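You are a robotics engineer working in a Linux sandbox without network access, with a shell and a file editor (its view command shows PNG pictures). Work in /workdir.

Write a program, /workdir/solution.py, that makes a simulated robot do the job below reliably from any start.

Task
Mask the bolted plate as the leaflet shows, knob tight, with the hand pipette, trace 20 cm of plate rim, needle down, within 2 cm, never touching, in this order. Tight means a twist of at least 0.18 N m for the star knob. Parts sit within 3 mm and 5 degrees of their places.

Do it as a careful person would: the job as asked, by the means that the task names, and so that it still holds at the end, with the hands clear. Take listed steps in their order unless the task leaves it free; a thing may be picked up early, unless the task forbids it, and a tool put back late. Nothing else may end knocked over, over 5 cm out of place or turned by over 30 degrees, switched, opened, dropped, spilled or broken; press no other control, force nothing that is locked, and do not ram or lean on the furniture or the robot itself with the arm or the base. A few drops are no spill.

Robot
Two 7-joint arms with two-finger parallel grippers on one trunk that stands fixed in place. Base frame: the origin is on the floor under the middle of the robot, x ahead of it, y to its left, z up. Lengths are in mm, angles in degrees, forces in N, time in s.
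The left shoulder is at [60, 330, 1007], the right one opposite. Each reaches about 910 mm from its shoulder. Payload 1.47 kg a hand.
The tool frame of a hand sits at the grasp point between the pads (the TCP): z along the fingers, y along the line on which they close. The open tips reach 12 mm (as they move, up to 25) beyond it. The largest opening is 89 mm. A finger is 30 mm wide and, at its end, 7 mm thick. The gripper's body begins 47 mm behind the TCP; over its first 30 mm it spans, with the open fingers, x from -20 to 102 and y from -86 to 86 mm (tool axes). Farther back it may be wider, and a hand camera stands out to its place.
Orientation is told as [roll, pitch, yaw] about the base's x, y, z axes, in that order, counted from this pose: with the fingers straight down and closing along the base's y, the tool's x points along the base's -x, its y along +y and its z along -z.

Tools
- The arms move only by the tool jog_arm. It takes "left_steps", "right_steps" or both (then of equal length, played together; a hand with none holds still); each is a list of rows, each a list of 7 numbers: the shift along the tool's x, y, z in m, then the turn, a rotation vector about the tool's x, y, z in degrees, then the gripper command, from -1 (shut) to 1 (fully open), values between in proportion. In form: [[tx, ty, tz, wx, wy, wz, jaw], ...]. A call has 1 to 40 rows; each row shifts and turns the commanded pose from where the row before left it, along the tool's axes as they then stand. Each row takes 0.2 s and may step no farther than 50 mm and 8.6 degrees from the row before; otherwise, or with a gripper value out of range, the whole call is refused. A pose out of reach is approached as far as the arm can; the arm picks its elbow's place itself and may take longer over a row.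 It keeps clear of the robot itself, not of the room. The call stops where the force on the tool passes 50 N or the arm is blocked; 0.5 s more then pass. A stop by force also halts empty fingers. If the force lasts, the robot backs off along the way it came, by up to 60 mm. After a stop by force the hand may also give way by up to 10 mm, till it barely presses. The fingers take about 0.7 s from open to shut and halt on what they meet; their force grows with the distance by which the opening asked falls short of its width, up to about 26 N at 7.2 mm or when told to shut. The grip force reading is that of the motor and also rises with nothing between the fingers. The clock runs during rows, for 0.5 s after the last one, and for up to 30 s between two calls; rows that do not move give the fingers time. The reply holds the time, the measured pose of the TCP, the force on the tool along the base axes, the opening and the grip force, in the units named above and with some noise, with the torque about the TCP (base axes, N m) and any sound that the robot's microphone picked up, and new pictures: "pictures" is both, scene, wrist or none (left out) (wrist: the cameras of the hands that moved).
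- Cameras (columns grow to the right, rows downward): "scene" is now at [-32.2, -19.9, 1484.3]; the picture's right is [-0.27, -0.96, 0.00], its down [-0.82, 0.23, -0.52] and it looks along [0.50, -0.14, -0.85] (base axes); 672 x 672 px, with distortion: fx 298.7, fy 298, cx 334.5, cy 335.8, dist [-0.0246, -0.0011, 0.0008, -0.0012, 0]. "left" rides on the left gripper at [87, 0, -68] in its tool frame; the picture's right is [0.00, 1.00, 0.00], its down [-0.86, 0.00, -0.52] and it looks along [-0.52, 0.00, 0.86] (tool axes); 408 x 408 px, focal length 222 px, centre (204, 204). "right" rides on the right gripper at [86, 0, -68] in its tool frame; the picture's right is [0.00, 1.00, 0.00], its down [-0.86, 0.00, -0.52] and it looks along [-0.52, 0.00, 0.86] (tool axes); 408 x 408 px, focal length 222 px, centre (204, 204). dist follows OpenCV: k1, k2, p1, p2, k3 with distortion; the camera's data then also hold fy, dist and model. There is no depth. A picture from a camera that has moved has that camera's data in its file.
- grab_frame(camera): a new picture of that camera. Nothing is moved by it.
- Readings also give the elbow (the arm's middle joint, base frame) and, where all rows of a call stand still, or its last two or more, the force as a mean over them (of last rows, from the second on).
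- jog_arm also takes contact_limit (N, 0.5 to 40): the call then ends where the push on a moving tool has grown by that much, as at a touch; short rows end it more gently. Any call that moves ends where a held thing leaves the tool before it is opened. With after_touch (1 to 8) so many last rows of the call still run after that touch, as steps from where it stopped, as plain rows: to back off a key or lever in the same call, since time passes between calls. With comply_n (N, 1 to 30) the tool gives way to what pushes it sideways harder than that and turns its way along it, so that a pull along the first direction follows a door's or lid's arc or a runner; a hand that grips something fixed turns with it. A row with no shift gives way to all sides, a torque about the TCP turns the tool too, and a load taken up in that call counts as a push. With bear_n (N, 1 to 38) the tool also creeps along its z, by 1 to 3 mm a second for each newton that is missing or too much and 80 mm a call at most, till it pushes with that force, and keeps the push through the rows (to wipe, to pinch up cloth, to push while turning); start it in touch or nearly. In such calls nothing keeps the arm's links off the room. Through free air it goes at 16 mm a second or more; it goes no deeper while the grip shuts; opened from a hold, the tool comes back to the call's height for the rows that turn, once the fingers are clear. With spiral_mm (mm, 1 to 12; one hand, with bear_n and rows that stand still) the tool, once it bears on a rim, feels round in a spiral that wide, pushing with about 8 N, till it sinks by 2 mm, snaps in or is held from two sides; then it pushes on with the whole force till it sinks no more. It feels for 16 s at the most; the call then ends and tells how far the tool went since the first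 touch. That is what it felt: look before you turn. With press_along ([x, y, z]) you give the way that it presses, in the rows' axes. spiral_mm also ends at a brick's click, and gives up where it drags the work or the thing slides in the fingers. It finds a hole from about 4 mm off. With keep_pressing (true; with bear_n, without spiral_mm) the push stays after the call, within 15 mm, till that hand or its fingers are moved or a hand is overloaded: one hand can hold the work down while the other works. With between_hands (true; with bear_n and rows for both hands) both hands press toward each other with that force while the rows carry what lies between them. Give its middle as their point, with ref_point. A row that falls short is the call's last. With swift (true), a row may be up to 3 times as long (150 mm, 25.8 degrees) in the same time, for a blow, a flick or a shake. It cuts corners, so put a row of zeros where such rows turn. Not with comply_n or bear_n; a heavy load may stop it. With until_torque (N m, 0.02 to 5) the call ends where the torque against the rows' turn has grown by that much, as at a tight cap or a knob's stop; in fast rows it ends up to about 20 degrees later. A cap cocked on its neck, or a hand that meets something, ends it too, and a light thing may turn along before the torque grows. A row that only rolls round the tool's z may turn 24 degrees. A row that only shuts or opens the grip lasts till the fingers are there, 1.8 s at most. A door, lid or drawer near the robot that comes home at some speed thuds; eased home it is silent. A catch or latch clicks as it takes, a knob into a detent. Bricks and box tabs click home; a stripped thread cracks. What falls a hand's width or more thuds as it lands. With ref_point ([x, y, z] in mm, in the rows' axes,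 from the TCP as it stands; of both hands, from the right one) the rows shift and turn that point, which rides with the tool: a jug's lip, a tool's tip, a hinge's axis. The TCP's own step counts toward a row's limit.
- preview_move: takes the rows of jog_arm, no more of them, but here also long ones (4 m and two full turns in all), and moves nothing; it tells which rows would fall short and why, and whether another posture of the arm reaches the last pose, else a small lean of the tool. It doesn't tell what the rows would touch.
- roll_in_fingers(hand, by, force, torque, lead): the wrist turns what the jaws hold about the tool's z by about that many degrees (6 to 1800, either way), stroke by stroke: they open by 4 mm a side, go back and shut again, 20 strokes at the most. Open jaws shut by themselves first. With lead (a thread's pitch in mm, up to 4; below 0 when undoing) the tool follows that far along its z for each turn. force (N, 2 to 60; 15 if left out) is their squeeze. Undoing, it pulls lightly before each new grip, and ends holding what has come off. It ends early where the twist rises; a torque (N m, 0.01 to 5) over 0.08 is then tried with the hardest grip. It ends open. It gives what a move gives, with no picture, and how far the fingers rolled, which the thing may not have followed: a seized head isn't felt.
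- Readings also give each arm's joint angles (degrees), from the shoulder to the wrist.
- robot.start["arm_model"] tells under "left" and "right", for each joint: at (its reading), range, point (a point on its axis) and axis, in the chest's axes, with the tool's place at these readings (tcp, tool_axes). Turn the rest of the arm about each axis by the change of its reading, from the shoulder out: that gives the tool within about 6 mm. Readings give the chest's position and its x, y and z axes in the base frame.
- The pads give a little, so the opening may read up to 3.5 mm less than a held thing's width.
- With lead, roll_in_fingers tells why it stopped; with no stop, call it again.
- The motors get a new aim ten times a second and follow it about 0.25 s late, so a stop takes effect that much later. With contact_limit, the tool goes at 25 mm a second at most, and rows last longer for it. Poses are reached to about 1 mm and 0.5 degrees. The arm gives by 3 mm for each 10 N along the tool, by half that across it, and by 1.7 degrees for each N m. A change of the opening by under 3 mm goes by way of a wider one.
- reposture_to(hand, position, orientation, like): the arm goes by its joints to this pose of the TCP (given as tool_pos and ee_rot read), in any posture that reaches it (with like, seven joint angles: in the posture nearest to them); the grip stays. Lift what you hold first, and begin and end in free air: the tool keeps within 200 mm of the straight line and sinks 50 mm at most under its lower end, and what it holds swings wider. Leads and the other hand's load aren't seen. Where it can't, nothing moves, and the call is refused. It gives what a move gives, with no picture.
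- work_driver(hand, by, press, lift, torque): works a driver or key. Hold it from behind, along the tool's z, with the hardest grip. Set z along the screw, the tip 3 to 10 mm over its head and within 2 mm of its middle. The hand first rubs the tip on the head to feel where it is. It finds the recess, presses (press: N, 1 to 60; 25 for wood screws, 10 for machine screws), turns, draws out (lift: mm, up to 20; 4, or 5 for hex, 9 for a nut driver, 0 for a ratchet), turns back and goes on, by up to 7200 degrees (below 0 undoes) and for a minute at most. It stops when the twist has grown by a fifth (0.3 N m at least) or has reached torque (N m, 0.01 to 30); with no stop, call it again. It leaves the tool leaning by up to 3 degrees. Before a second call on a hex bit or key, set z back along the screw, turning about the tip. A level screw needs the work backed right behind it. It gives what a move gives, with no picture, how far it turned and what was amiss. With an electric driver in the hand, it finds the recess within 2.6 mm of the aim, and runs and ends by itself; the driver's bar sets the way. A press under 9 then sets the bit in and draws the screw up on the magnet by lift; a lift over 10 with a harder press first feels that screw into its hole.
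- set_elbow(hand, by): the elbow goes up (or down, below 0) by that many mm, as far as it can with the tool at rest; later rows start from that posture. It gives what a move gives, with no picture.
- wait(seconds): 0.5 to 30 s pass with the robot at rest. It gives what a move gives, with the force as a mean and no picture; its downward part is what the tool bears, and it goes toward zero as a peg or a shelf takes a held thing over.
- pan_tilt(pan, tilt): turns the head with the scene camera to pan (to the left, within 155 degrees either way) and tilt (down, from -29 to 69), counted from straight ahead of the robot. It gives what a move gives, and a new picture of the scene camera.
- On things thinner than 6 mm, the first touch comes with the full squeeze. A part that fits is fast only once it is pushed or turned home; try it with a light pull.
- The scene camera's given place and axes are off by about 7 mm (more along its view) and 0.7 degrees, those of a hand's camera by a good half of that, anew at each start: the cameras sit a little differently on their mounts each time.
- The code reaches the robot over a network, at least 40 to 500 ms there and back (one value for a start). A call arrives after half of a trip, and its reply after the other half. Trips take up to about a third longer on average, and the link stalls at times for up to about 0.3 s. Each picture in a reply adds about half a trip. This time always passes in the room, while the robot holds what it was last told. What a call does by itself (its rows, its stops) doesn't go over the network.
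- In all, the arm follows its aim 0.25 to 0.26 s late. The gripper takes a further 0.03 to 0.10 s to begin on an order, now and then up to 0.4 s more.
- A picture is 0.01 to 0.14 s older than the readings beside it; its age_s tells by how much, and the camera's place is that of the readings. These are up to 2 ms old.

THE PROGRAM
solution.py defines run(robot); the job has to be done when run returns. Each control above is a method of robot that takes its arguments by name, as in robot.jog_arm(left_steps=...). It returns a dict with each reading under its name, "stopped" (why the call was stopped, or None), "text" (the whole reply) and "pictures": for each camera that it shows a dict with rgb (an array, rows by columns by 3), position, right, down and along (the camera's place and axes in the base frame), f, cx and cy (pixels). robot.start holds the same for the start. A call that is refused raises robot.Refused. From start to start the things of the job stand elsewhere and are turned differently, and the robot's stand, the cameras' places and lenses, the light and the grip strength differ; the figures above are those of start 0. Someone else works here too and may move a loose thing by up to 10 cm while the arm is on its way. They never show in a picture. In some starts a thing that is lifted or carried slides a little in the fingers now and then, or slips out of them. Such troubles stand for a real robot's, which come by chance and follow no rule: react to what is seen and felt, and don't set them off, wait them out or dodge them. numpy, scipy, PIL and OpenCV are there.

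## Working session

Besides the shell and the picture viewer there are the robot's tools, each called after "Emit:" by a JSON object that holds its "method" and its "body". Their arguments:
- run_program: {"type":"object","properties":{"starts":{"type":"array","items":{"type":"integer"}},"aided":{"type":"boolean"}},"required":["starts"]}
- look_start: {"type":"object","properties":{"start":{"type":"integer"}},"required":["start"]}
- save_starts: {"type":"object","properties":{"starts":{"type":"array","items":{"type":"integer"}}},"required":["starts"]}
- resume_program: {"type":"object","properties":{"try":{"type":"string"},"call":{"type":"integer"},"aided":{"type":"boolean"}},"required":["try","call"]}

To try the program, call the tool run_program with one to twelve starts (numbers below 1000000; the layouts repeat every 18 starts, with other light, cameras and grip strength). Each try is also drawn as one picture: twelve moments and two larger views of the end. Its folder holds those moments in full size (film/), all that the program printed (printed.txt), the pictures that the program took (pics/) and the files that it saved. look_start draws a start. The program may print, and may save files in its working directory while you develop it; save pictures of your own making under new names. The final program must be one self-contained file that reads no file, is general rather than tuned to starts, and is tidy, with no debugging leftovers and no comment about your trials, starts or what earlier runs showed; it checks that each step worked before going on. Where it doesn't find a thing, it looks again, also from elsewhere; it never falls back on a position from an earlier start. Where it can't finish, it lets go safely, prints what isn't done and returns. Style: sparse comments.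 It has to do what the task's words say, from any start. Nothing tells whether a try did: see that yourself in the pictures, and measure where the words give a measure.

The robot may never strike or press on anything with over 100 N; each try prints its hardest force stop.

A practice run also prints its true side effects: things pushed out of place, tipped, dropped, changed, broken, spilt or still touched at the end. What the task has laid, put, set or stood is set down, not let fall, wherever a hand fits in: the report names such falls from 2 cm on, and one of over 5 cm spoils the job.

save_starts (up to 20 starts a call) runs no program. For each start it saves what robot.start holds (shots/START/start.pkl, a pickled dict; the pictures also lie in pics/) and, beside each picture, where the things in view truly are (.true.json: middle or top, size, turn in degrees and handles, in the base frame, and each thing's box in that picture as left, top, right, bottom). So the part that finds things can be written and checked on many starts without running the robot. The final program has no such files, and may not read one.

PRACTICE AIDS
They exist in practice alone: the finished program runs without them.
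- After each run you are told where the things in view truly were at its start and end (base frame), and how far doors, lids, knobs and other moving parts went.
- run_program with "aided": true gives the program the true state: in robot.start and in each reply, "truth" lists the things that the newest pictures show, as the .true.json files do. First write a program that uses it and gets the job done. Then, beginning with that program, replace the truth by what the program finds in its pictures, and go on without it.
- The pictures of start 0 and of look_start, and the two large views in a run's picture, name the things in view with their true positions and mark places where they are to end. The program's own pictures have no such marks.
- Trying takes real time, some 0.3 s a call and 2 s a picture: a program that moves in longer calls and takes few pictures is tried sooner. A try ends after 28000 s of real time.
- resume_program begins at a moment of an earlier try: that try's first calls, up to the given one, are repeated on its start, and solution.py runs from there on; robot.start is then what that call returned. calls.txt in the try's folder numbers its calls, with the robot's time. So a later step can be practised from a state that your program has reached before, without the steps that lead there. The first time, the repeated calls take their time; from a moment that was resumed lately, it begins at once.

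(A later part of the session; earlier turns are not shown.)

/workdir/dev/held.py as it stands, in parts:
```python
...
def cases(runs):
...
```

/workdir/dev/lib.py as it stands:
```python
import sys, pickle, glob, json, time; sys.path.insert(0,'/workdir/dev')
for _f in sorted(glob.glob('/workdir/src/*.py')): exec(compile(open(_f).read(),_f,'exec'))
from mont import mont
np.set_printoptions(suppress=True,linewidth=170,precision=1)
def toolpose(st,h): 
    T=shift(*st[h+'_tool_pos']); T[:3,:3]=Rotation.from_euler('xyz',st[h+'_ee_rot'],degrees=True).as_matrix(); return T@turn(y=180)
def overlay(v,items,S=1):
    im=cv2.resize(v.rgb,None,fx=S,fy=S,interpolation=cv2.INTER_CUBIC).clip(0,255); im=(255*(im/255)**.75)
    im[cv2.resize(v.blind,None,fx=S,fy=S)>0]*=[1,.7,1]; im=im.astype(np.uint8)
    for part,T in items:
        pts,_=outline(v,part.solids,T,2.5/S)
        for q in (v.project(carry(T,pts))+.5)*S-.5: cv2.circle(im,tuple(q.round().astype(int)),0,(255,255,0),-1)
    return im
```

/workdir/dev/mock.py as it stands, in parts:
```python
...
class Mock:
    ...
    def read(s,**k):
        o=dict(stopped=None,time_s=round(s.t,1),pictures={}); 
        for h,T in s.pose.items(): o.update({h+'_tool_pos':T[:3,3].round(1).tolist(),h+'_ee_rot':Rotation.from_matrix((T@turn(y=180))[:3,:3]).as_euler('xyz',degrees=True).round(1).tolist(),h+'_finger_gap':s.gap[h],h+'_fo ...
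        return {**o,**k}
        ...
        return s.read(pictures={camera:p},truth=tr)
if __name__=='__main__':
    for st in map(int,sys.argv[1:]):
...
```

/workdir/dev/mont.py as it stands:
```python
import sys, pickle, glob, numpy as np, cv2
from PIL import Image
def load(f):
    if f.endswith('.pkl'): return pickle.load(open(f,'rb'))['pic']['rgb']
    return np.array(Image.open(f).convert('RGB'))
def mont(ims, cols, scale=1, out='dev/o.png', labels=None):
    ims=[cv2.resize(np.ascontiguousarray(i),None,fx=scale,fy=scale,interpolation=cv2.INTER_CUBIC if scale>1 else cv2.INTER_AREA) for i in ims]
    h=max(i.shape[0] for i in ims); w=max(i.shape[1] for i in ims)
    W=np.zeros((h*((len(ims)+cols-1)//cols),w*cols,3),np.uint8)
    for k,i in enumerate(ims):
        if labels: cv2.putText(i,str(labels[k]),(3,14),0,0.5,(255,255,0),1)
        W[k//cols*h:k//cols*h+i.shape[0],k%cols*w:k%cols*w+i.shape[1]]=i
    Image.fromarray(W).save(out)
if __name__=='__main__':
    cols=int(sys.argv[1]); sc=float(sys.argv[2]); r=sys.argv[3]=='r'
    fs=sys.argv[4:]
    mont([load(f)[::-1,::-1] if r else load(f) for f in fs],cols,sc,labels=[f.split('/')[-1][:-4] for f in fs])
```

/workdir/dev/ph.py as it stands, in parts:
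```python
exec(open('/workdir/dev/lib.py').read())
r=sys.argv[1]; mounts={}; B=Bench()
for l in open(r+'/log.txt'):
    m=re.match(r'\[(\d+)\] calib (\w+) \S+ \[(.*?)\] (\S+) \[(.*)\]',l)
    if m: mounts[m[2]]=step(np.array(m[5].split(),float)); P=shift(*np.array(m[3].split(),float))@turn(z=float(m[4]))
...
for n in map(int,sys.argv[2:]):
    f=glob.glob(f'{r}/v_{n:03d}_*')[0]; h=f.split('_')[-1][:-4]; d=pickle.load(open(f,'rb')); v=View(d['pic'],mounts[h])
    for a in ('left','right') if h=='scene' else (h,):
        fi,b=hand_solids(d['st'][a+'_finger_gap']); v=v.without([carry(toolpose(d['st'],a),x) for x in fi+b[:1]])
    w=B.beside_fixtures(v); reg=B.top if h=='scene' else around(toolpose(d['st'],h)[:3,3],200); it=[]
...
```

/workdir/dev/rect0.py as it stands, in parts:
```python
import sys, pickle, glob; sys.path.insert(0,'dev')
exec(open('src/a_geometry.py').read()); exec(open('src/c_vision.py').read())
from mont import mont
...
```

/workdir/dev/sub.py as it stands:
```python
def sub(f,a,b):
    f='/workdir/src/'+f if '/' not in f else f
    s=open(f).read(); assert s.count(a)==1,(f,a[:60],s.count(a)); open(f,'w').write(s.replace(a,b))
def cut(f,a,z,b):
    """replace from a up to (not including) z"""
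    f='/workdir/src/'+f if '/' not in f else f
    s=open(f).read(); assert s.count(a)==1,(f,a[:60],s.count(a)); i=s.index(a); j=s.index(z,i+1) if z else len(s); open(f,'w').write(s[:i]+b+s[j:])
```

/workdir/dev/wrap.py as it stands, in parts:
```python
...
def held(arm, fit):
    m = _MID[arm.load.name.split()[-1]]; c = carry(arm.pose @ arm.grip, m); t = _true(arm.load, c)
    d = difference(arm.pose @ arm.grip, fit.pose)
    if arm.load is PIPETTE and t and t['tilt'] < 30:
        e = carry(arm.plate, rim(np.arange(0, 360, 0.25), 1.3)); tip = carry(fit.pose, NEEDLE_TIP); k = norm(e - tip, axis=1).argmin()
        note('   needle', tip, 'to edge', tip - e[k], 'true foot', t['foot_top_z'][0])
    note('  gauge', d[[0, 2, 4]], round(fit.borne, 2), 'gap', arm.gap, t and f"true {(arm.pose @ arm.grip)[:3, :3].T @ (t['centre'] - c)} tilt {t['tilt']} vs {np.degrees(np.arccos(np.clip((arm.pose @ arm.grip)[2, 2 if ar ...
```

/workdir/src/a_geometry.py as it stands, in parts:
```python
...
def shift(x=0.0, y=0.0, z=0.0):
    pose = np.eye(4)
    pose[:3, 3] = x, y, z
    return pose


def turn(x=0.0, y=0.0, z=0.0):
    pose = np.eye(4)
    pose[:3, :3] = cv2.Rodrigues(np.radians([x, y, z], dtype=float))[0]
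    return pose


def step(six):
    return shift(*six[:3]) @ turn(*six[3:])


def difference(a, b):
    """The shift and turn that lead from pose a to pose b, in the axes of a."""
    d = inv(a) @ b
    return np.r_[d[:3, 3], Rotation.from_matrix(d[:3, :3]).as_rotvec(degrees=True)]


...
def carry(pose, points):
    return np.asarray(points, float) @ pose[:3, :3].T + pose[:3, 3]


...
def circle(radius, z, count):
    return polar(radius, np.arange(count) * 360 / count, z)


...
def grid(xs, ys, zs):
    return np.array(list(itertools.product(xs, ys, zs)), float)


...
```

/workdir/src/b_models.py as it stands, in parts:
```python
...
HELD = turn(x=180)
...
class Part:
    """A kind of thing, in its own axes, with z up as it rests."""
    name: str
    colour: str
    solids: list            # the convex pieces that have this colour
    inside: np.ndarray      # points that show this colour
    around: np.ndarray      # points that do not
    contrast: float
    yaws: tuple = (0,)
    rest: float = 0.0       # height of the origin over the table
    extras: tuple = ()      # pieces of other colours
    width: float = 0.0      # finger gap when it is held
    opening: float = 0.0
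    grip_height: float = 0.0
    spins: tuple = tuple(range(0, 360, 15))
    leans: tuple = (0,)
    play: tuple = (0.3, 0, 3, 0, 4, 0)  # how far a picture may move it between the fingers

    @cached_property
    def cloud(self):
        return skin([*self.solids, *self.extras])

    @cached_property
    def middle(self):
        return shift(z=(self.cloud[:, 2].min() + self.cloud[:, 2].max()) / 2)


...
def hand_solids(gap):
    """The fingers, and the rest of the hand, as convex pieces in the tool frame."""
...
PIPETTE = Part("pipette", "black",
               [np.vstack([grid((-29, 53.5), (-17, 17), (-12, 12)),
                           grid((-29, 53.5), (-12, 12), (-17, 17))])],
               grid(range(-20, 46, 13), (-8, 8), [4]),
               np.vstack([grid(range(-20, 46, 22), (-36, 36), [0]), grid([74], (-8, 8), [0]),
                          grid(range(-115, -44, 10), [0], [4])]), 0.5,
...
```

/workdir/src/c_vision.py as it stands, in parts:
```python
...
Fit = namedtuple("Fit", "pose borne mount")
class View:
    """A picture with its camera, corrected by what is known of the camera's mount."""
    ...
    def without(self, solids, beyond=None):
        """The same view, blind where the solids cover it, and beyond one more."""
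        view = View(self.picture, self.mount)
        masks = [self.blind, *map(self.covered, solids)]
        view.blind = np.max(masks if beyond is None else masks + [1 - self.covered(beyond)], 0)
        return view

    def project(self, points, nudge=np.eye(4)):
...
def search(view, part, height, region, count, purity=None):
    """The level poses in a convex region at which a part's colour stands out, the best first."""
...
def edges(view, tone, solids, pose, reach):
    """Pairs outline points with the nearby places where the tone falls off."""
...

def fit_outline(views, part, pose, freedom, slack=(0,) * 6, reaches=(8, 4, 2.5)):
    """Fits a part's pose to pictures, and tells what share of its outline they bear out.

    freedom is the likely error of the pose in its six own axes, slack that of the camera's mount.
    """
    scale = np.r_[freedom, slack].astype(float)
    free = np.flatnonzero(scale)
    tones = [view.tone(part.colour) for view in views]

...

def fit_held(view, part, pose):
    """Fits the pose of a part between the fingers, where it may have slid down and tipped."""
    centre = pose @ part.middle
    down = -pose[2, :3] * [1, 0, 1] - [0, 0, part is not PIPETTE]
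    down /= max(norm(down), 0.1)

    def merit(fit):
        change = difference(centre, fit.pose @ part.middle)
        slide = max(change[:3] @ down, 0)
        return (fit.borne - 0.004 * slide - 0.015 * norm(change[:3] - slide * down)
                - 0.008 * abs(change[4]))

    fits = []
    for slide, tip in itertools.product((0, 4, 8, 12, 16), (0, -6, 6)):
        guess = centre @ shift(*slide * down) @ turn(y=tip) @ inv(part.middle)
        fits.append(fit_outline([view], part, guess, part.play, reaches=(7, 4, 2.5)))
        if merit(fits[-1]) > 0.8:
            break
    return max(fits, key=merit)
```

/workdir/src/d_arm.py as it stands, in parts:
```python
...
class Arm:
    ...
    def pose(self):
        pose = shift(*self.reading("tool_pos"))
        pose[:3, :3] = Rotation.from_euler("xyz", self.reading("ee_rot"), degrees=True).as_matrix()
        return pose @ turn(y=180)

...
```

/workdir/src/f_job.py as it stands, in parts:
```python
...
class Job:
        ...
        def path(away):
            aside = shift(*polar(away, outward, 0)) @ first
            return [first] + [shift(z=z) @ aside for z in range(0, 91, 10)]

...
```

View /workdir/dev/o.png

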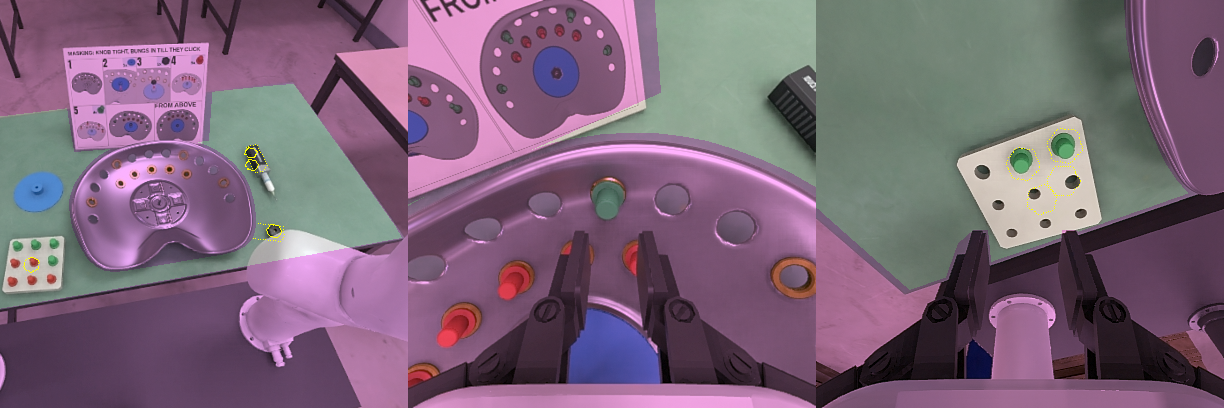

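```bash
cd /workdir && python3 dev/ph.py runs/012_start8 20 24 28 32 36 40 44 | grep pipette; cat > dev/p1.py <<'E'
exec(open('/workdir/dev/lib.py').read())
def load(r,n):
    mounts={}
    for l in open(r+'/log.txt'):
        m=re.match(r'\[(\d+)\] calib (\w+) \S+ \[(.*?)\] (\S+) \[(.*)\]',l)
        if m: mounts[m[2]]=step(np.array(m[5].split(),float))
    f=glob.glob(f'{r}/v_{n:03d}_*')[0]; h=f.split('_')[-1][:-4]; d=pickle.load(open(f,'rb')); T=toolpose(d['st'],h)
    fi,b=hand_solids(d['st'][h+'_finger_gap']); return View(d['pic'],mounts[h]).without([carry(T,x) for x in fi+b[:1]]),T,d
if __name__=='__main__':
  ims=[]
  for r,n in (('runs/012_start10',59),('runs/012_start10',60),('runs/012_start6',62),('runs/012_start6',64),('runs/012_start9',68),('runs/012_start13',62)):
    v,T,d=load(r,n); t=[t for t in d['truth'] if 'pip' in t['name']][0]
    if t['tilt']>45: P=shift(*t['centre'])@turn(z=t['yaw']+90)@shift(48.5)
    else: c=carry(inv(T),t['centre']); P=T@shift(c[0],0,c[2])@HELD@shift(48.5)
    print(t['size'],t['tilt'])
    ims.append(overlay(v,[(replace(PIPETTE,solids=[s]),P) for s in PIPETTE.solids+list(PIPETTE.extras)],2)[200:816,250:560])
  mont(ims,6,0.8)
E
python3 dev/p1.py
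```

```text
20 pipette [310.8  81.4] -99 0.2
24 pipette [362.8  74.4] -71 0.17
28 pipette [326.1  84.4] -95 0.13
32 pipette [323.3  98.9] -94 0.2
36 pipette [352.   94.7] -72 0.09
[34.0, 34.0, 205.0] 90
[34.0, 34.0, 205.0] 90
[34.0, 34.0, 205.0] 0
[34.0, 34.0, 205.0] 3
[34.0, 34.0, 205.0] 2
[34.0, 34.0, 205.0] 1
```

View /workdir/dev/o.png

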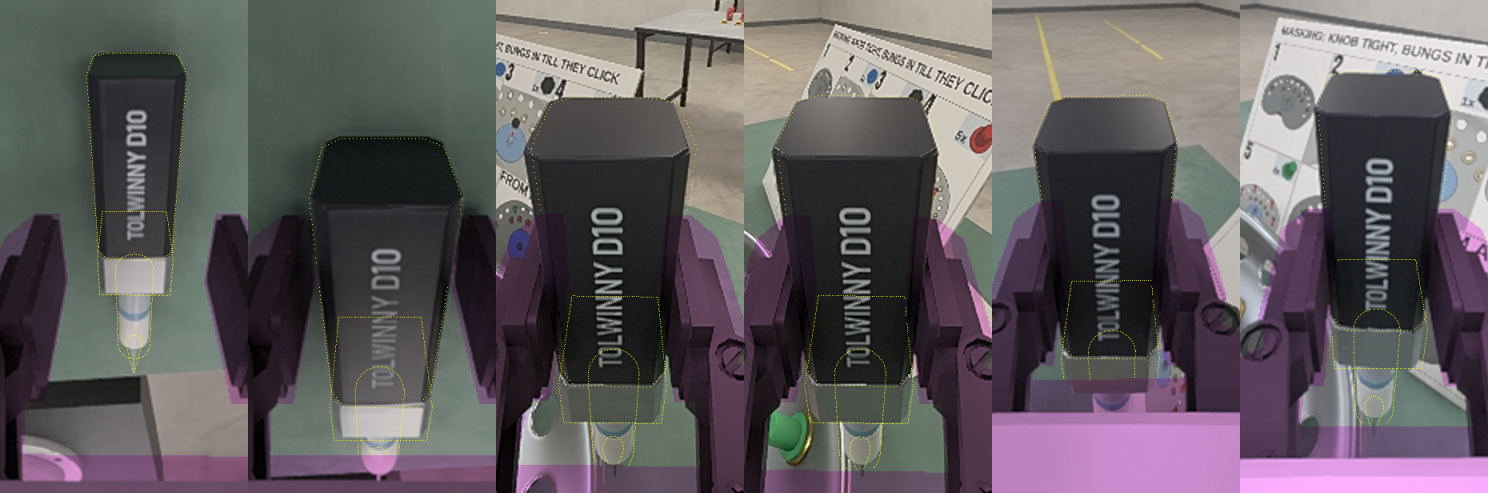

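```bash
cd /workdir && python3 - <<'E'
import sys; sys.path.insert(0,'dev')
from sub import *
cut('c_vision.py','def fit_outline','def fit_held','''def fit_outline(views, part, pose, freedom, slack=(0,) * 6, reaches=(8, 4, 2.5), faces=()):
    """Fits a part's pose to pictures, and tells what share of its outline they bear out.

    freedom is the likely error of the pose in its six own axes, slack that of the camera's mount.
    faces are pieces of the part that have outlines of their own.
    """
    scale = np.r_[freedom, slack].astype(float)
    free = np.flatnonzero(scale)
    shapes = [part.solids, *([face] for face in faces)]
    sights = [(view, view.tone(part.colour), shape) for view in views for shape in shapes]

    def poses(state):
        change = np.zeros(12)
        change[free] = state * scale[free]
        return pose @ part.middle @ step(change[:6]) @ inv(part.middle), step(change[6:])

    def misses(state):
        trial, nudge = poses(state)
        return np.concatenate([
            ((view.project(carry(trial, points), nudge) - places) * normals).sum(1)
            for (view, _, _), (points, places, normals, _) in zip(sights, pairs)])

    def residuals(state):
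        miss = misses(state) / (reach / 4)
        damped = np.arcsinh(miss) if reach > 4 else np.sign(miss) * np.sqrt(np.log1p(miss ** 2))
        return np.r_[damped * reach / 4, 0.5 * state]

    state = np.zeros(len(free))
    for reach in reaches:
        trial, nudge = poses(state)
        pairs = [edges(view, tone, shape, view.pose @ inv(view.pose @ nudge) @ trial, reach)
                 for view, tone, shape in sights]
        state = least_squares(residuals, state, max_nfev=20).x
    borne = np.exp(-0.5 * misses(state) ** 2).sum() / max(sum(pair[3] for pair in pairs), 12)
    trial, nudge = poses(state)
    return Fit(trial, borne, nudge)


''')
sub('c_vision.py','reaches=(7, 4, 2.5)))','reaches=(7, 4, 2.5), faces=part.faces))')
sub('b_models.py','''    play: tuple''','''    faces: tuple = ()       # pieces that stand out against the rest when it is held
    play: tuple''')
E
cat > dev/h4.py <<'E'
exec(open('/workdir/dev/held.py').read().split("if __name__")[0])
C=cases(['runs/010_start0','runs/011_start3','runs/011_start4']+sorted(glob.glob('runs/012_*')))
pickle.dump([{**c,'part':c['part'].name,'view':(c['view'].picture,c['view'].mount)} for c in C],open('/tmp/held.pkl','wb'))
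E
python3 dev/h4.py; cat > dev/h5.py <<'E'
exec(open('/workdir/dev/lib.py').read())
C=[c for c in pickle.load(open('/tmp/held.pkl','rb')) if c['part']=='pipette' and c['t']['tilt']<45][int(sys.argv[1])::2]
near=np.vstack([grid((-29,53.5),(-17,17),[12]),grid((-29,53.5),(-12,12),[17])])
for name,faces,play in (('plain',(),(3,0,2,0,4,0)),('face',(near,),(3,0,2,0,4,0)),('face stiff',(near,),(2,0,.5,0,1,0))):
    PIPETTE.faces=faces; PIPETTE.play=play; R=[]; rng=np.random.default_rng(1)
    for c in C:
        v=View(*c['view']).without(c['solids']); p=c['T']@c['grip']@shift(48.5)@shift(-48.5)
        p=p@shift(-48.5)@turn(y=rng.uniform(-3,3))@shift(48.5+rng.uniform(0,6))
        f=fit_held(v,PIPETTE,p); e=c['T'][:3,:3].T@(carry(f.pose,[-48.5,0,0])-c['t']['centre'])
        R.append([e[0],e[2],np.degrees(np.arccos(f.pose[2,0]))-c['t']['tilt'],f.borne*100])
    R=np.array(R); print(name,len(R),np.median(R,0),R.std(0),np.sort(abs(R[:,2]))[-5:],np.sort(abs(R[:,0]))[-3:],R[:,3].min().round())
E
python3 dev/h5.py 0 & python3 dev/h5.py 1; wait
```

```text
plain 35 [-0.1  1.6  0.6 65.9] [0.6 0.9 1.7 8.9] [2.9 3.3 3.4 3.6 3.7] [1.  1.5 2. ] 52.0
face 35 [ 0.2  2.6  2.7 63.4] [0.6 0.8 2.2 6. ] [3.6 3.7 3.9 3.9 4.2] [1.4 1.5 1.5] 48.0
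face stiff 35 [ 0.2  2.7  2.7 63.5] [0.6 0.8 2.2 6. ] [3.7 3.7 3.9 3.9 4.2] [1.3 1.5 1.5] 50.0
plain 36 [-0.1  1.9  0.5 66.9] [0.6 0.8 1.9 7.8] [2.8 2.9 2.9 4.1 5.7] [1.  1.2 1.7] 56.0
face 36 [ 0.3  2.5  1.5 63.9] [0.5 0.8 2.3 5.4] [3.3 3.3 3.3 3.7 3.7] [1.  1.1 1.2] 49.0
face stiff 36 [ 0.3  2.5  1.5 64.1] [0.6 0.7 2.3 5.2] [3.3 3.3 3.4 3.7 3.7] [1.  1.1 1.3] 50.0
```

```bash
cd /workdir && cat > dev/h6.py <<'E'
exec(open('/workdir/dev/lib.py').read())
from scipy.optimize import minimize
C=[c for c in pickle.load(open('/tmp/held.pkl','rb')) if c['part']=='pipette' and not re.search('011_|start9|start13',c['f'])]
C=[c for c in C if c['k']<9][::2]
S=[(View(*c['view']).without(c['solids']),c['T']@c['grip']) for c in C]; S=[(v,v.tone('black'),p) for v,p in S]; print(len(S))
def shapes(q):
    x0,x1,w,a,b,h=q
    return [np.vstack([grid((x0,x1),(-w,w),(-a,a)),grid((x0,x1),(-b,b),(-h,h))])],[np.vstack([grid((x0,x1),(-w,w),[a]),grid((x0,x1),(-b,b),[h])])]
def score(q):
    t=0
    for v,tone,p in S:
        for s in shapes(q):
            pts,pl,n,N=edges(v,tone,s,p,5); m=((v.project(carry(p,pts))-pl)*n).sum(1); t+=np.exp(-.5*(m/1.3)**2).sum()/N
    return t/len(S)/2
q=np.array([-29,53.5,17,12,12,17.]); best=score(q); print(best)
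for st in (1,1,.5,.5,.25):
    for i in range(6):
        for sg in (1,-1):
            while True:
                r=q.copy(); r[i]+=sg*st; s=score(r)
                if s>best: q,best=r,s
                else: break
    print(q.tolist(),round(best,3))
E
python3 dev/h6.py
```

```text
26
0.3964153675858979
[-27.0, 53.5, 17.0, 15.0, 11.0, 17.0] 0.523
[-26.0, 53.5, 16.0, 16.0, 12.0, 17.0] 0.581
[-26.5, 53.5, 16.0, 15.5, 12.5, 17.0] 0.589
[-26.5, 53.5, 16.0, 15.5, 12.5, 17.0] 0.589
[-26.5, 53.5, 16.0, 15.5, 12.25, 17.0] 0.589
```

```bash
cd /workdir && cat > dev/h5.py <<'E'
exec(open('/workdir/dev/lib.py').read())
C=[c for c in pickle.load(open('/tmp/held.pkl','rb')) if c['part']=='pipette' and c['t']['tilt']<45][::2]
def body(x0,x1,c,b): return np.vstack([grid((x0,x1),(-y,y),(-z,z)) for y,z in ((17,b),(c,c),(b,17))])
for x0,x1,cc,b,face in eval(sys.argv[1]):
    B=body(x0,x1,cc,b); PIPETTE.solids=[B]
    PIPETTE.faces=(B[B[:,2]>0],) if face else (); PIPETTE.play=(2,0,1,0,2,0); R=[]; rng=np.random.default_rng(1)
    for c in C:
        v=View(*c['view']).without(c['solids']); p=c['T']@c['grip']
        p=p@shift(-48.5)@turn(y=rng.uniform(-3,3))@shift(48.5+rng.uniform(0,6))
        f=fit_held(v,PIPETTE,p); e=c['T'][:3,:3].T@(carry(f.pose,[-48.5,0,0])-c['t']['centre'])
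        R.append([e[0],e[2],np.degrees(np.arccos(f.pose[2,0]))-c['t']['tilt'],f.borne*100,difference(c['T']@HELD,f.pose)[4]])
    R=np.array(R); print(x0,x1,cc,b,face,np.median(R,0),R.std(0),np.sort(abs(R[:,2]))[-5:],np.sort(abs(R[:,0]))[-2:],R[:,3].min().round())
E
python3 dev/h5.py '[(-26.5,53.5,15.7,12,0),(-26.5,53.5,15.7,12,1),(-27,53,15.4,12,1)]' & python3 dev/h5.py '[(-26.5,53.5,15,12,0),(-26.5,53.5,15,12,1),(-26,54,15.7,12,1)]'; wait
```

```text
-26.5 53.5 15.7 12 0 [-0.  -0.4  1.1 67.9  0.3] [0.5 1.1 1.8 7.1 2.4] [3.  3.  3.7 4.5 4.6] [1.2 1.7] 59.0
-26.5 53.5 15.7 12 1 [ 0.3  1.   1.4 64.8 -2.5] [0.7 0.6 2.1 4.1 1. ] [2.9 2.9 3.  3.2 3.4] [1.4 1.6] 55.0
-27 53 15.4 12 1 [ 0.9  1.   1.4 64.7 -2.5] [0.6 0.6 2.1 3.9 1. ] [2.9 2.9 3.  3.2 3.5] [1.7 1.9] 56.0
-26.5 53.5 15 12 0 [ 0.1 -0.4  1.1 70.1  0.2] [0.5 1.1 1.8 6.9 2.4] [2.9 3.  3.  3.9 4.6] [1.3 1.7] 61.0
-26.5 53.5 15 12 1 [ 0.5  1.   1.5 65.  -2.5] [0.7 0.6 2.1 3.8 1. ] [2.9 2.9 3.  3.3 3.5] [1.4 1.7] 54.0
-26 54 15.7 12 1 [-0.2  1.1  1.4 64.8 -2.5] [0.7 0.6 2.1 4.  1. ] [2.9 2.9 3.  3.2 3.5] [1.7 2.1] 55.0
```

```bash
cd /workdir && cat > dev/h7.py <<'E'
exec(open('/workdir/dev/lib.py').read())
C=[c for c in pickle.load(open('/tmp/held.pkl','rb')) if c['part']=='pipette' and c['k']==2 and not re.search('011_|start9|start13',c['f'])]
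def body(x0,x1,c,b): return np.vstack([grid((x0,x1),(-y,y),(-z,z)) for y,z in ((17,b),(c,c),(b,17))])
B=body(-26.5,53.5,15.4,12); ims=[]
for c in C[:4]:
    v=View(*c['view']).without(c['solids']); p=c['T']@c['grip']; S=3
    im=overlay(View(*c['view']),[],S)
    for s in ([B],[B[B[:,2]>0]]):
        pts,pl,n,N=edges(v,v.tone('black'),s,p,5)
        for q in (v.project(carry(p,pts))+.5)*S-.5: cv2.circle(im,tuple(q.round().astype(int)),1,(255,255,0),-1)
        for q in (pl+.5)*S-.5: cv2.circle(im,tuple(q.round().astype(int)),1,(255,0,0),-1)
    ims.append(im[140*S:400*S,140*S:268*S])
mont(ims,4,0.9)
E
python3 dev/h7.py
```

```text
(no output)
```

View /workdir/dev/o.png

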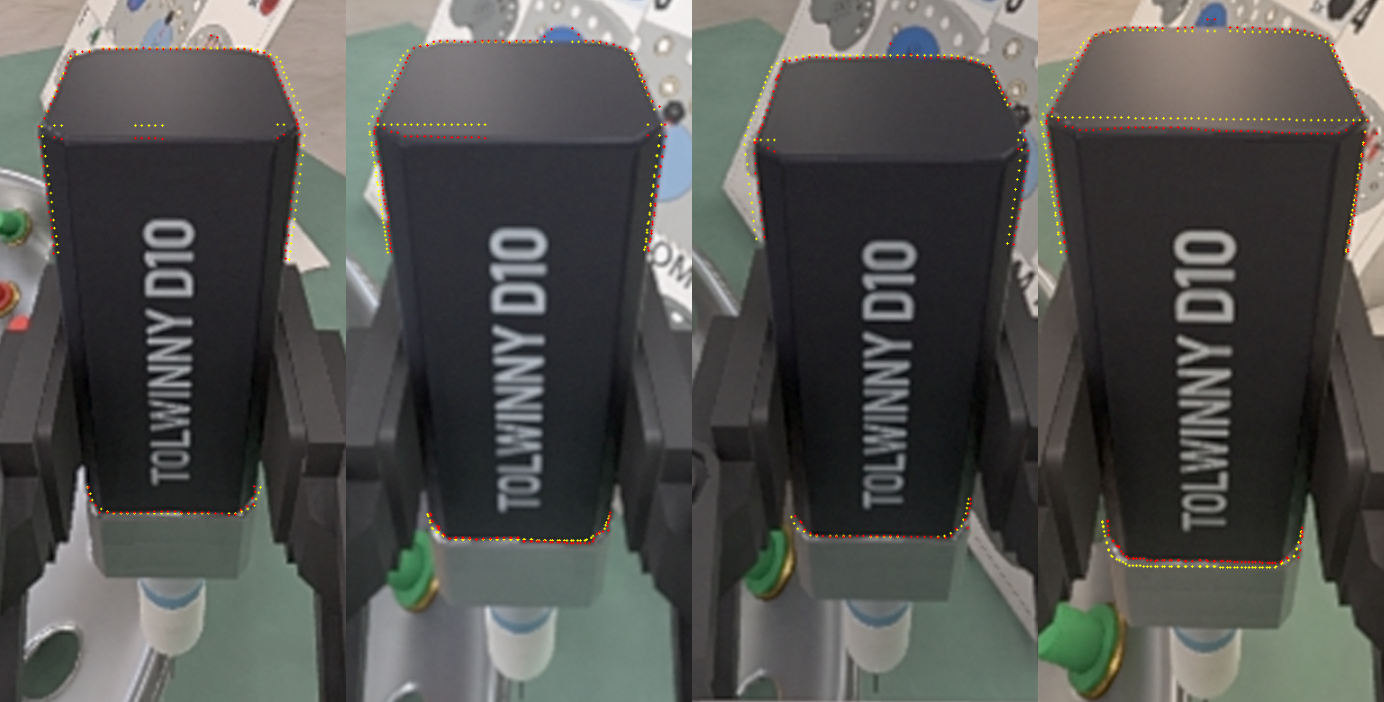

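```bash
cd /workdir && wc -l src/*.py && cat src/a_geometry.py src/b_models.py
```

```text
  105 src/a_geometry.py
  163 src/b_models.py
  230 src/c_vision.py
  159 src/d_arm.py
  105 src/e_bench.py
  423 src/f_job.py
 1185 total
"""Masks the seat plate as its leaflet shows, then traces its rim with the pipette.

Lengths are in mm, angles in degrees, and a pose is a 4 x 4 matrix in the base frame.
"""
import itertools
import re
from collections import namedtuple
from contextlib import suppress
from dataclasses import dataclass, replace
from functools import cached_property, lru_cache, partial

import cv2
import numpy as np
from numpy.linalg import inv, norm
from scipy.interpolate import CubicSpline, RBFInterpolator
from scipy.ndimage import gaussian_filter1d, map_coordinates
from scipy.optimize import least_squares
from scipy.spatial import ConvexHull, cKDTree
from scipy.spatial.transform import Rotation


class Trouble(Exception):
    """A step did not work."""


class Dropped(Trouble):
    """The held thing has left the fingers."""


# Geometry

def shift(x=0.0, y=0.0, z=0.0):
    pose = np.eye(4)
    pose[:3, 3] = x, y, z
    return pose


def turn(x=0.0, y=0.0, z=0.0):
    pose = np.eye(4)
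    pose[:3, :3] = cv2.Rodrigues(np.radians([x, y, z], dtype=float))[0]
    return pose


def step(six):
    return shift(*six[:3]) @ turn(*six[3:])


def difference(a, b):
    """The shift and turn that lead from pose a to pose b, in the axes of a."""
    d = inv(a) @ b
    return np.r_[d[:3, 3], Rotation.from_matrix(d[:3, :3]).as_rotvec(degrees=True)]


def distance(a, b):
    return norm(a[:3, 3] - b[:3, 3])


def carry(pose, points):
    return np.asarray(points, float) @ pose[:3, :3].T + pose[:3, 3]


def swing(axis):
    """The least turn that takes z to this direction."""
    pivot = np.cross([0, 0, 1.0], axis)
    angle = np.degrees(np.arctan2(norm(pivot), axis[2]))
    return turn(*(pivot * angle / max(norm(pivot), 1e-9)))


def heading(vector):
    return np.degrees(np.arctan2(vector[1], vector[0]))


def wrap(angle):
    return (angle + 180) % 360 - 180


def polar(radius, angle, z):
    radius, angle, z = np.broadcast_arrays(radius, np.radians(angle), z)
    return np.stack([radius * np.cos(angle), radius * np.sin(angle), z], -1)


def circle(radius, z, count):
    return polar(radius, np.arange(count) * 360 / count, z)


def drum(radius, bottom, top, top_radius=None, sides=32):
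    return np.vstack([circle(radius, bottom, sides), circle(top_radius or radius, top, sides)])


def grid(xs, ys, zs):
    return np.array(list(itertools.product(xs, ys, zs)), float)


def skin(solids, spacing=5.0):
    """Points spread over the faces of convex solids."""
    points = []
    for solid in solids:
        for a, b, c in solid[ConvexHull(solid).simplices]:
            count = int(max(norm(b - a), norm(c - a), norm(c - b)) / spacing) + 2
            u, v = np.mgrid[0:1:count * 1j, 0:1:count * 1j].reshape(2, -1, 1)
            points.append(a + u * (b - a) + u * v * (c - b))
    points = np.vstack(points)
    return points[np.unique((points / spacing).round(), axis=0, return_index=True)[1]]


# The things

TABLE = 740.0
WORKSPACE = np.array([(120, -950), (1020, -950), (1020, 700), (120, 700)], float)
HELD = turn(x=180)
TONES = {"brass": (0.5, 0.5, -1), "blue": (-0.5, -0.5, 1), "red": (1, -1.2, 0.2),
         "green": (-0.5, 1, -0.5), "black": (-0.3, -0.4, -0.3)}


@dataclass(eq=False)
class Part:
    """A kind of thing, in its own axes, with z up as it rests."""
    name: str
    colour: str
    solids: list            # the convex pieces that have this colour
    inside: np.ndarray      # points that show this colour
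    around: np.ndarray      # points that do not
    contrast: float
    yaws: tuple = (0,)
    rest: float = 0.0       # height of the origin over the table
    extras: tuple = ()      # pieces of other colours
    width: float = 0.0      # finger gap when it is held
    opening: float = 0.0
    grip_height: float = 0.0
    spins: tuple = tuple(range(0, 360, 15))
    leans: tuple = (0,)
    faces: tuple = ()       # pieces that stand out against the rest when it is held
    play: tuple = (0.3, 0, 3, 0, 4, 0)  # how far a picture may move it between the fingers

    @cached_property
    def cloud(self):
        return skin([*self.solids, *self.extras])

    @cached_property
    def middle(self):
        return shift(z=(self.cloud[:, 2].min() + self.cloud[:, 2].max()) / 2)


def bung(colour, stem, flange):
    solids = [drum(stem, 2, 21, stem - 0.25), drum(flange, 0, 2), drum(stem - 3, -10.7, -6, stem)]
    return Part(colour + " bung", colour, solids, circle(4, 10, 4), circle(23, 8, 8), 0.25, rest=16,
                width=2 * stem - 0.5, opening=2 * stem + 16, grip_height=29.5)


def along_x(solid):
    return carry(turn(y=90), solid)


def ring_poses():
    rings = []
    for x, y, z, a, b in [(113.0, 0, 43.3, -0.433, 0), (104.0, 52.7, 43.5, -0.398, -0.129),
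                          (78.0, 97.7, 43.8, -0.291, -0.226), (132.1, 99.3, 65.2, -0.902, -0.447),
                          (13.8, 184.1, 66.5, -0.082, -0.425)]:
        rings += [shift(x, side * y, z) @ swing([a, side * b, 1]) for side in (1, -1)[:1 + (y > 0)]]
    return rings


def rim_profile():
    """Radius and height of the rim over the angle from the plate's back."""
    half = np.array([
        [0, 15, 30, 45, 60, 75, 90, 105, 120, 130, 140, 150, 160, 170, 180],
        [172.3, 178.4, 191.3, 204.1, 217.3, 229.2, 236.9, 239.8, 247.5, 249.5, 230.9, 199.1, 176.1,
         149.9, 143.1],
        [100.4, 97.7, 92.4, 87.9, 81.9, 77.3, 75.2, 72.8, 68.0, 60.2, 46.8, 32.2, 43.2, 61.2, 72.3],
    ]).T
    whole = np.vstack([half[:0:-1] * [-1, 1, 1], half])
    return CubicSpline(whole[:, 0], whole[:, 1:], bc_type="periodic")


def rim(angles, outward=0.0, upward=0.0):
    radius, height = RIM(angles).T
    return polar(radius + outward, angles, height + upward)


def bowl(points):
    radius, height = RIM(np.degrees(np.arctan2(points[:, 1], points[:, 0]))).T
    share = np.clip((norm(points[:, :2], axis=1) - 85) / (radius - 93), 0, 1)
    return 30 + (height + 3 - 30) * share ** 1.5


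def dish_profile():
    """Height of the plate's upper face over its x and y."""
    known = np.vstack([circle(85, 30, 18), rim(np.arange(0, 360, 15), -8, 4),
                       *(carry(ring, circle(24, -2, 10)) for ring in RINGS)])
    rest = RBFInterpolator(known[:, :2], known[:, 2] - bowl(known), kernel="linear")
    return lambda points: bowl(points) + rest(points[:, :2])


def plate_cloud():
    edge = rim(np.arange(0, 360, 1.2), 2.4)
    face = (np.linspace(0.1, 1, 45)[:, None, None] * edge[:, :2]).reshape(-1, 2)
    stud = carry(STUD, skin([drum(4, 30, STUD_TOP, sides=8)]))
    return np.vstack([np.c_[face, DISH(face)], edge, stud])


def hand_solids(gap):
    """The fingers, and the rest of the hand, as convex pieces in the tool frame."""
    half = gap / 2
    tip = np.sqrt(55 ** 2 - (half - 8.2) ** 2) - 30.1
    knee = [np.interp(gap, (0, 14, 30, 44, 89), values)
            for values in ((53, 59, 66, 72, 86), (-39, -41.5, -45.5, -50, -71))]
    blade = [(half, tip), (half + 7, tip), (half + 13, tip - 10), (half + 13, tip - 40),
             (half, tip - 40)]
    link = [(half + 4, tip - 40), (half + 16, tip - 45), knee, (50, -91), (20, -60)]
    fingers = [np.array([(x, side * y, z) for y, z in section for x in (-breadth, breadth)])
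               for section, breadth in ((blade, 15), (link, 7.5)) for side in (1, -1)]
    body = [grid((-35, 35), (-55, 55), (-47, -140)), grid((35, 112), (-16, 16), (-64, -100)),
            grid((-57, -32), (-25, 25), (-80, -122)), drum(45, -140, -290, sides=12)]
    return fingers, body


@lru_cache
def hand_clouds(gap):
    """Points on the finger blades, and on the rest of the hand."""
    fingers, body = hand_solids(gap)
    return skin(fingers[:2], 4), np.vstack([skin(fingers[2:]), skin(body, 12)])


STUD = shift(x=1.7)
STUD_TOP, DISC_SEAT, KNOB_SEAT, THREAD_START = 71.3, 33.0, 55.0, 63.0
RINGS = ring_poses()
RIM = rim_profile()
DISH = dish_profile()
PLATE_CLOUD = plate_cloud()
PLATE_HULL = np.vstack([rim(np.arange(0, 360, 5), 5, 3), circle(120, 15, 12)])
BOARD = turn(y=27)
EASEL = np.vstack([carry(BOARD, grid([-12], (-222, 222), (0, 305))), grid([193], (-222, 222), [0])])
EASEL_CLOUD = skin([EASEL], 12)
NEEDLE_TIP = np.array([-151.5, 0, 0])

PLATE = Part("plate", "brass", [carry(ring, drum(14, -1.7, 0)) for ring in RINGS],
             np.vstack([carry(ring, circle(10, 0, 4)) for ring in RINGS]),
             np.vstack([carry(ring, circle(23, 0, 4)) for ring in RINGS]), 0.12,
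             yaws=tuple(range(0, 360, 5)))
LEAFLET = Part("leaflet", "white", [EASEL],
               carry(BOARD, np.vstack([grid([0], (-198, 198), range(20, 290, 50)),
                                       grid([0], range(-180, 181, 40), (12, 285))])),
               carry(BOARD, np.vstack([grid([0], (-222, 222), range(20, 290, 50)),
                                       grid([0], range(-180, 181, 40), (-14, 311))])), 0.2,
               yaws=tuple(range(-48, 49, 4)))
DISC = Part("disc", "blue", [drum(74, 0, 2, sides=96)], circle(64, 2, 16), circle(86, 2, 16), 0.4,
            extras=(drum(16, 2, 22),), width=31, opening=54, grip_height=30,
            play=(2, 0, 3, 0, 4, 0))
KNOB = Part("knob", "black",
            [drum(16.6, 12.4, 21.6), *(drum(6.66, 12.4, 21.6, sides=16) + lobe
                                       for lobe in circle(12.13, 0, 6))],
            circle(10, 18, 6), circle(30, 14, 10), 0.3, extras=(drum(8, 0, 12.4),),
            width=33.6, opening=54, grip_height=33, spins=tuple(range(0, 360, 60)))
RED, GREEN = bung("red", 7, 11.4), bung("green", 8.5, 12.8)
PIPETTE = Part("pipette", "black",
               [np.vstack([grid((-29, 53.5), (-17, 17), (-12, 12)),
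                           grid((-29, 53.5), (-12, 12), (-17, 17))])],
               grid(range(-20, 46, 13), (-8, 8), [4]),
               np.vstack([grid(range(-20, 46, 22), (-36, 36), [0]), grid([74], (-8, 8), [0]),
                          grid(range(-115, -44, 10), [0], [4])]), 0.5,
               yaws=tuple(range(0, 360, 8)), rest=17,
               extras=(grid((-53, -29), (-17, 17), (-17, 17)), along_x(drum(10, -119, -53)),
                       along_x(drum(0.5, NEEDLE_TIP[0], -119, 5))),
               width=34, opening=50, grip_height=12, spins=(0,),
               leans=(0, -8, 8, -15, 15, -22, 22, -30, 30), play=(3, 0, 2, 0, 4, 0))
COUNTS = {DISC: 1, PIPETTE: 1, KNOB: 1, RED: 5, GREEN: 4}
```

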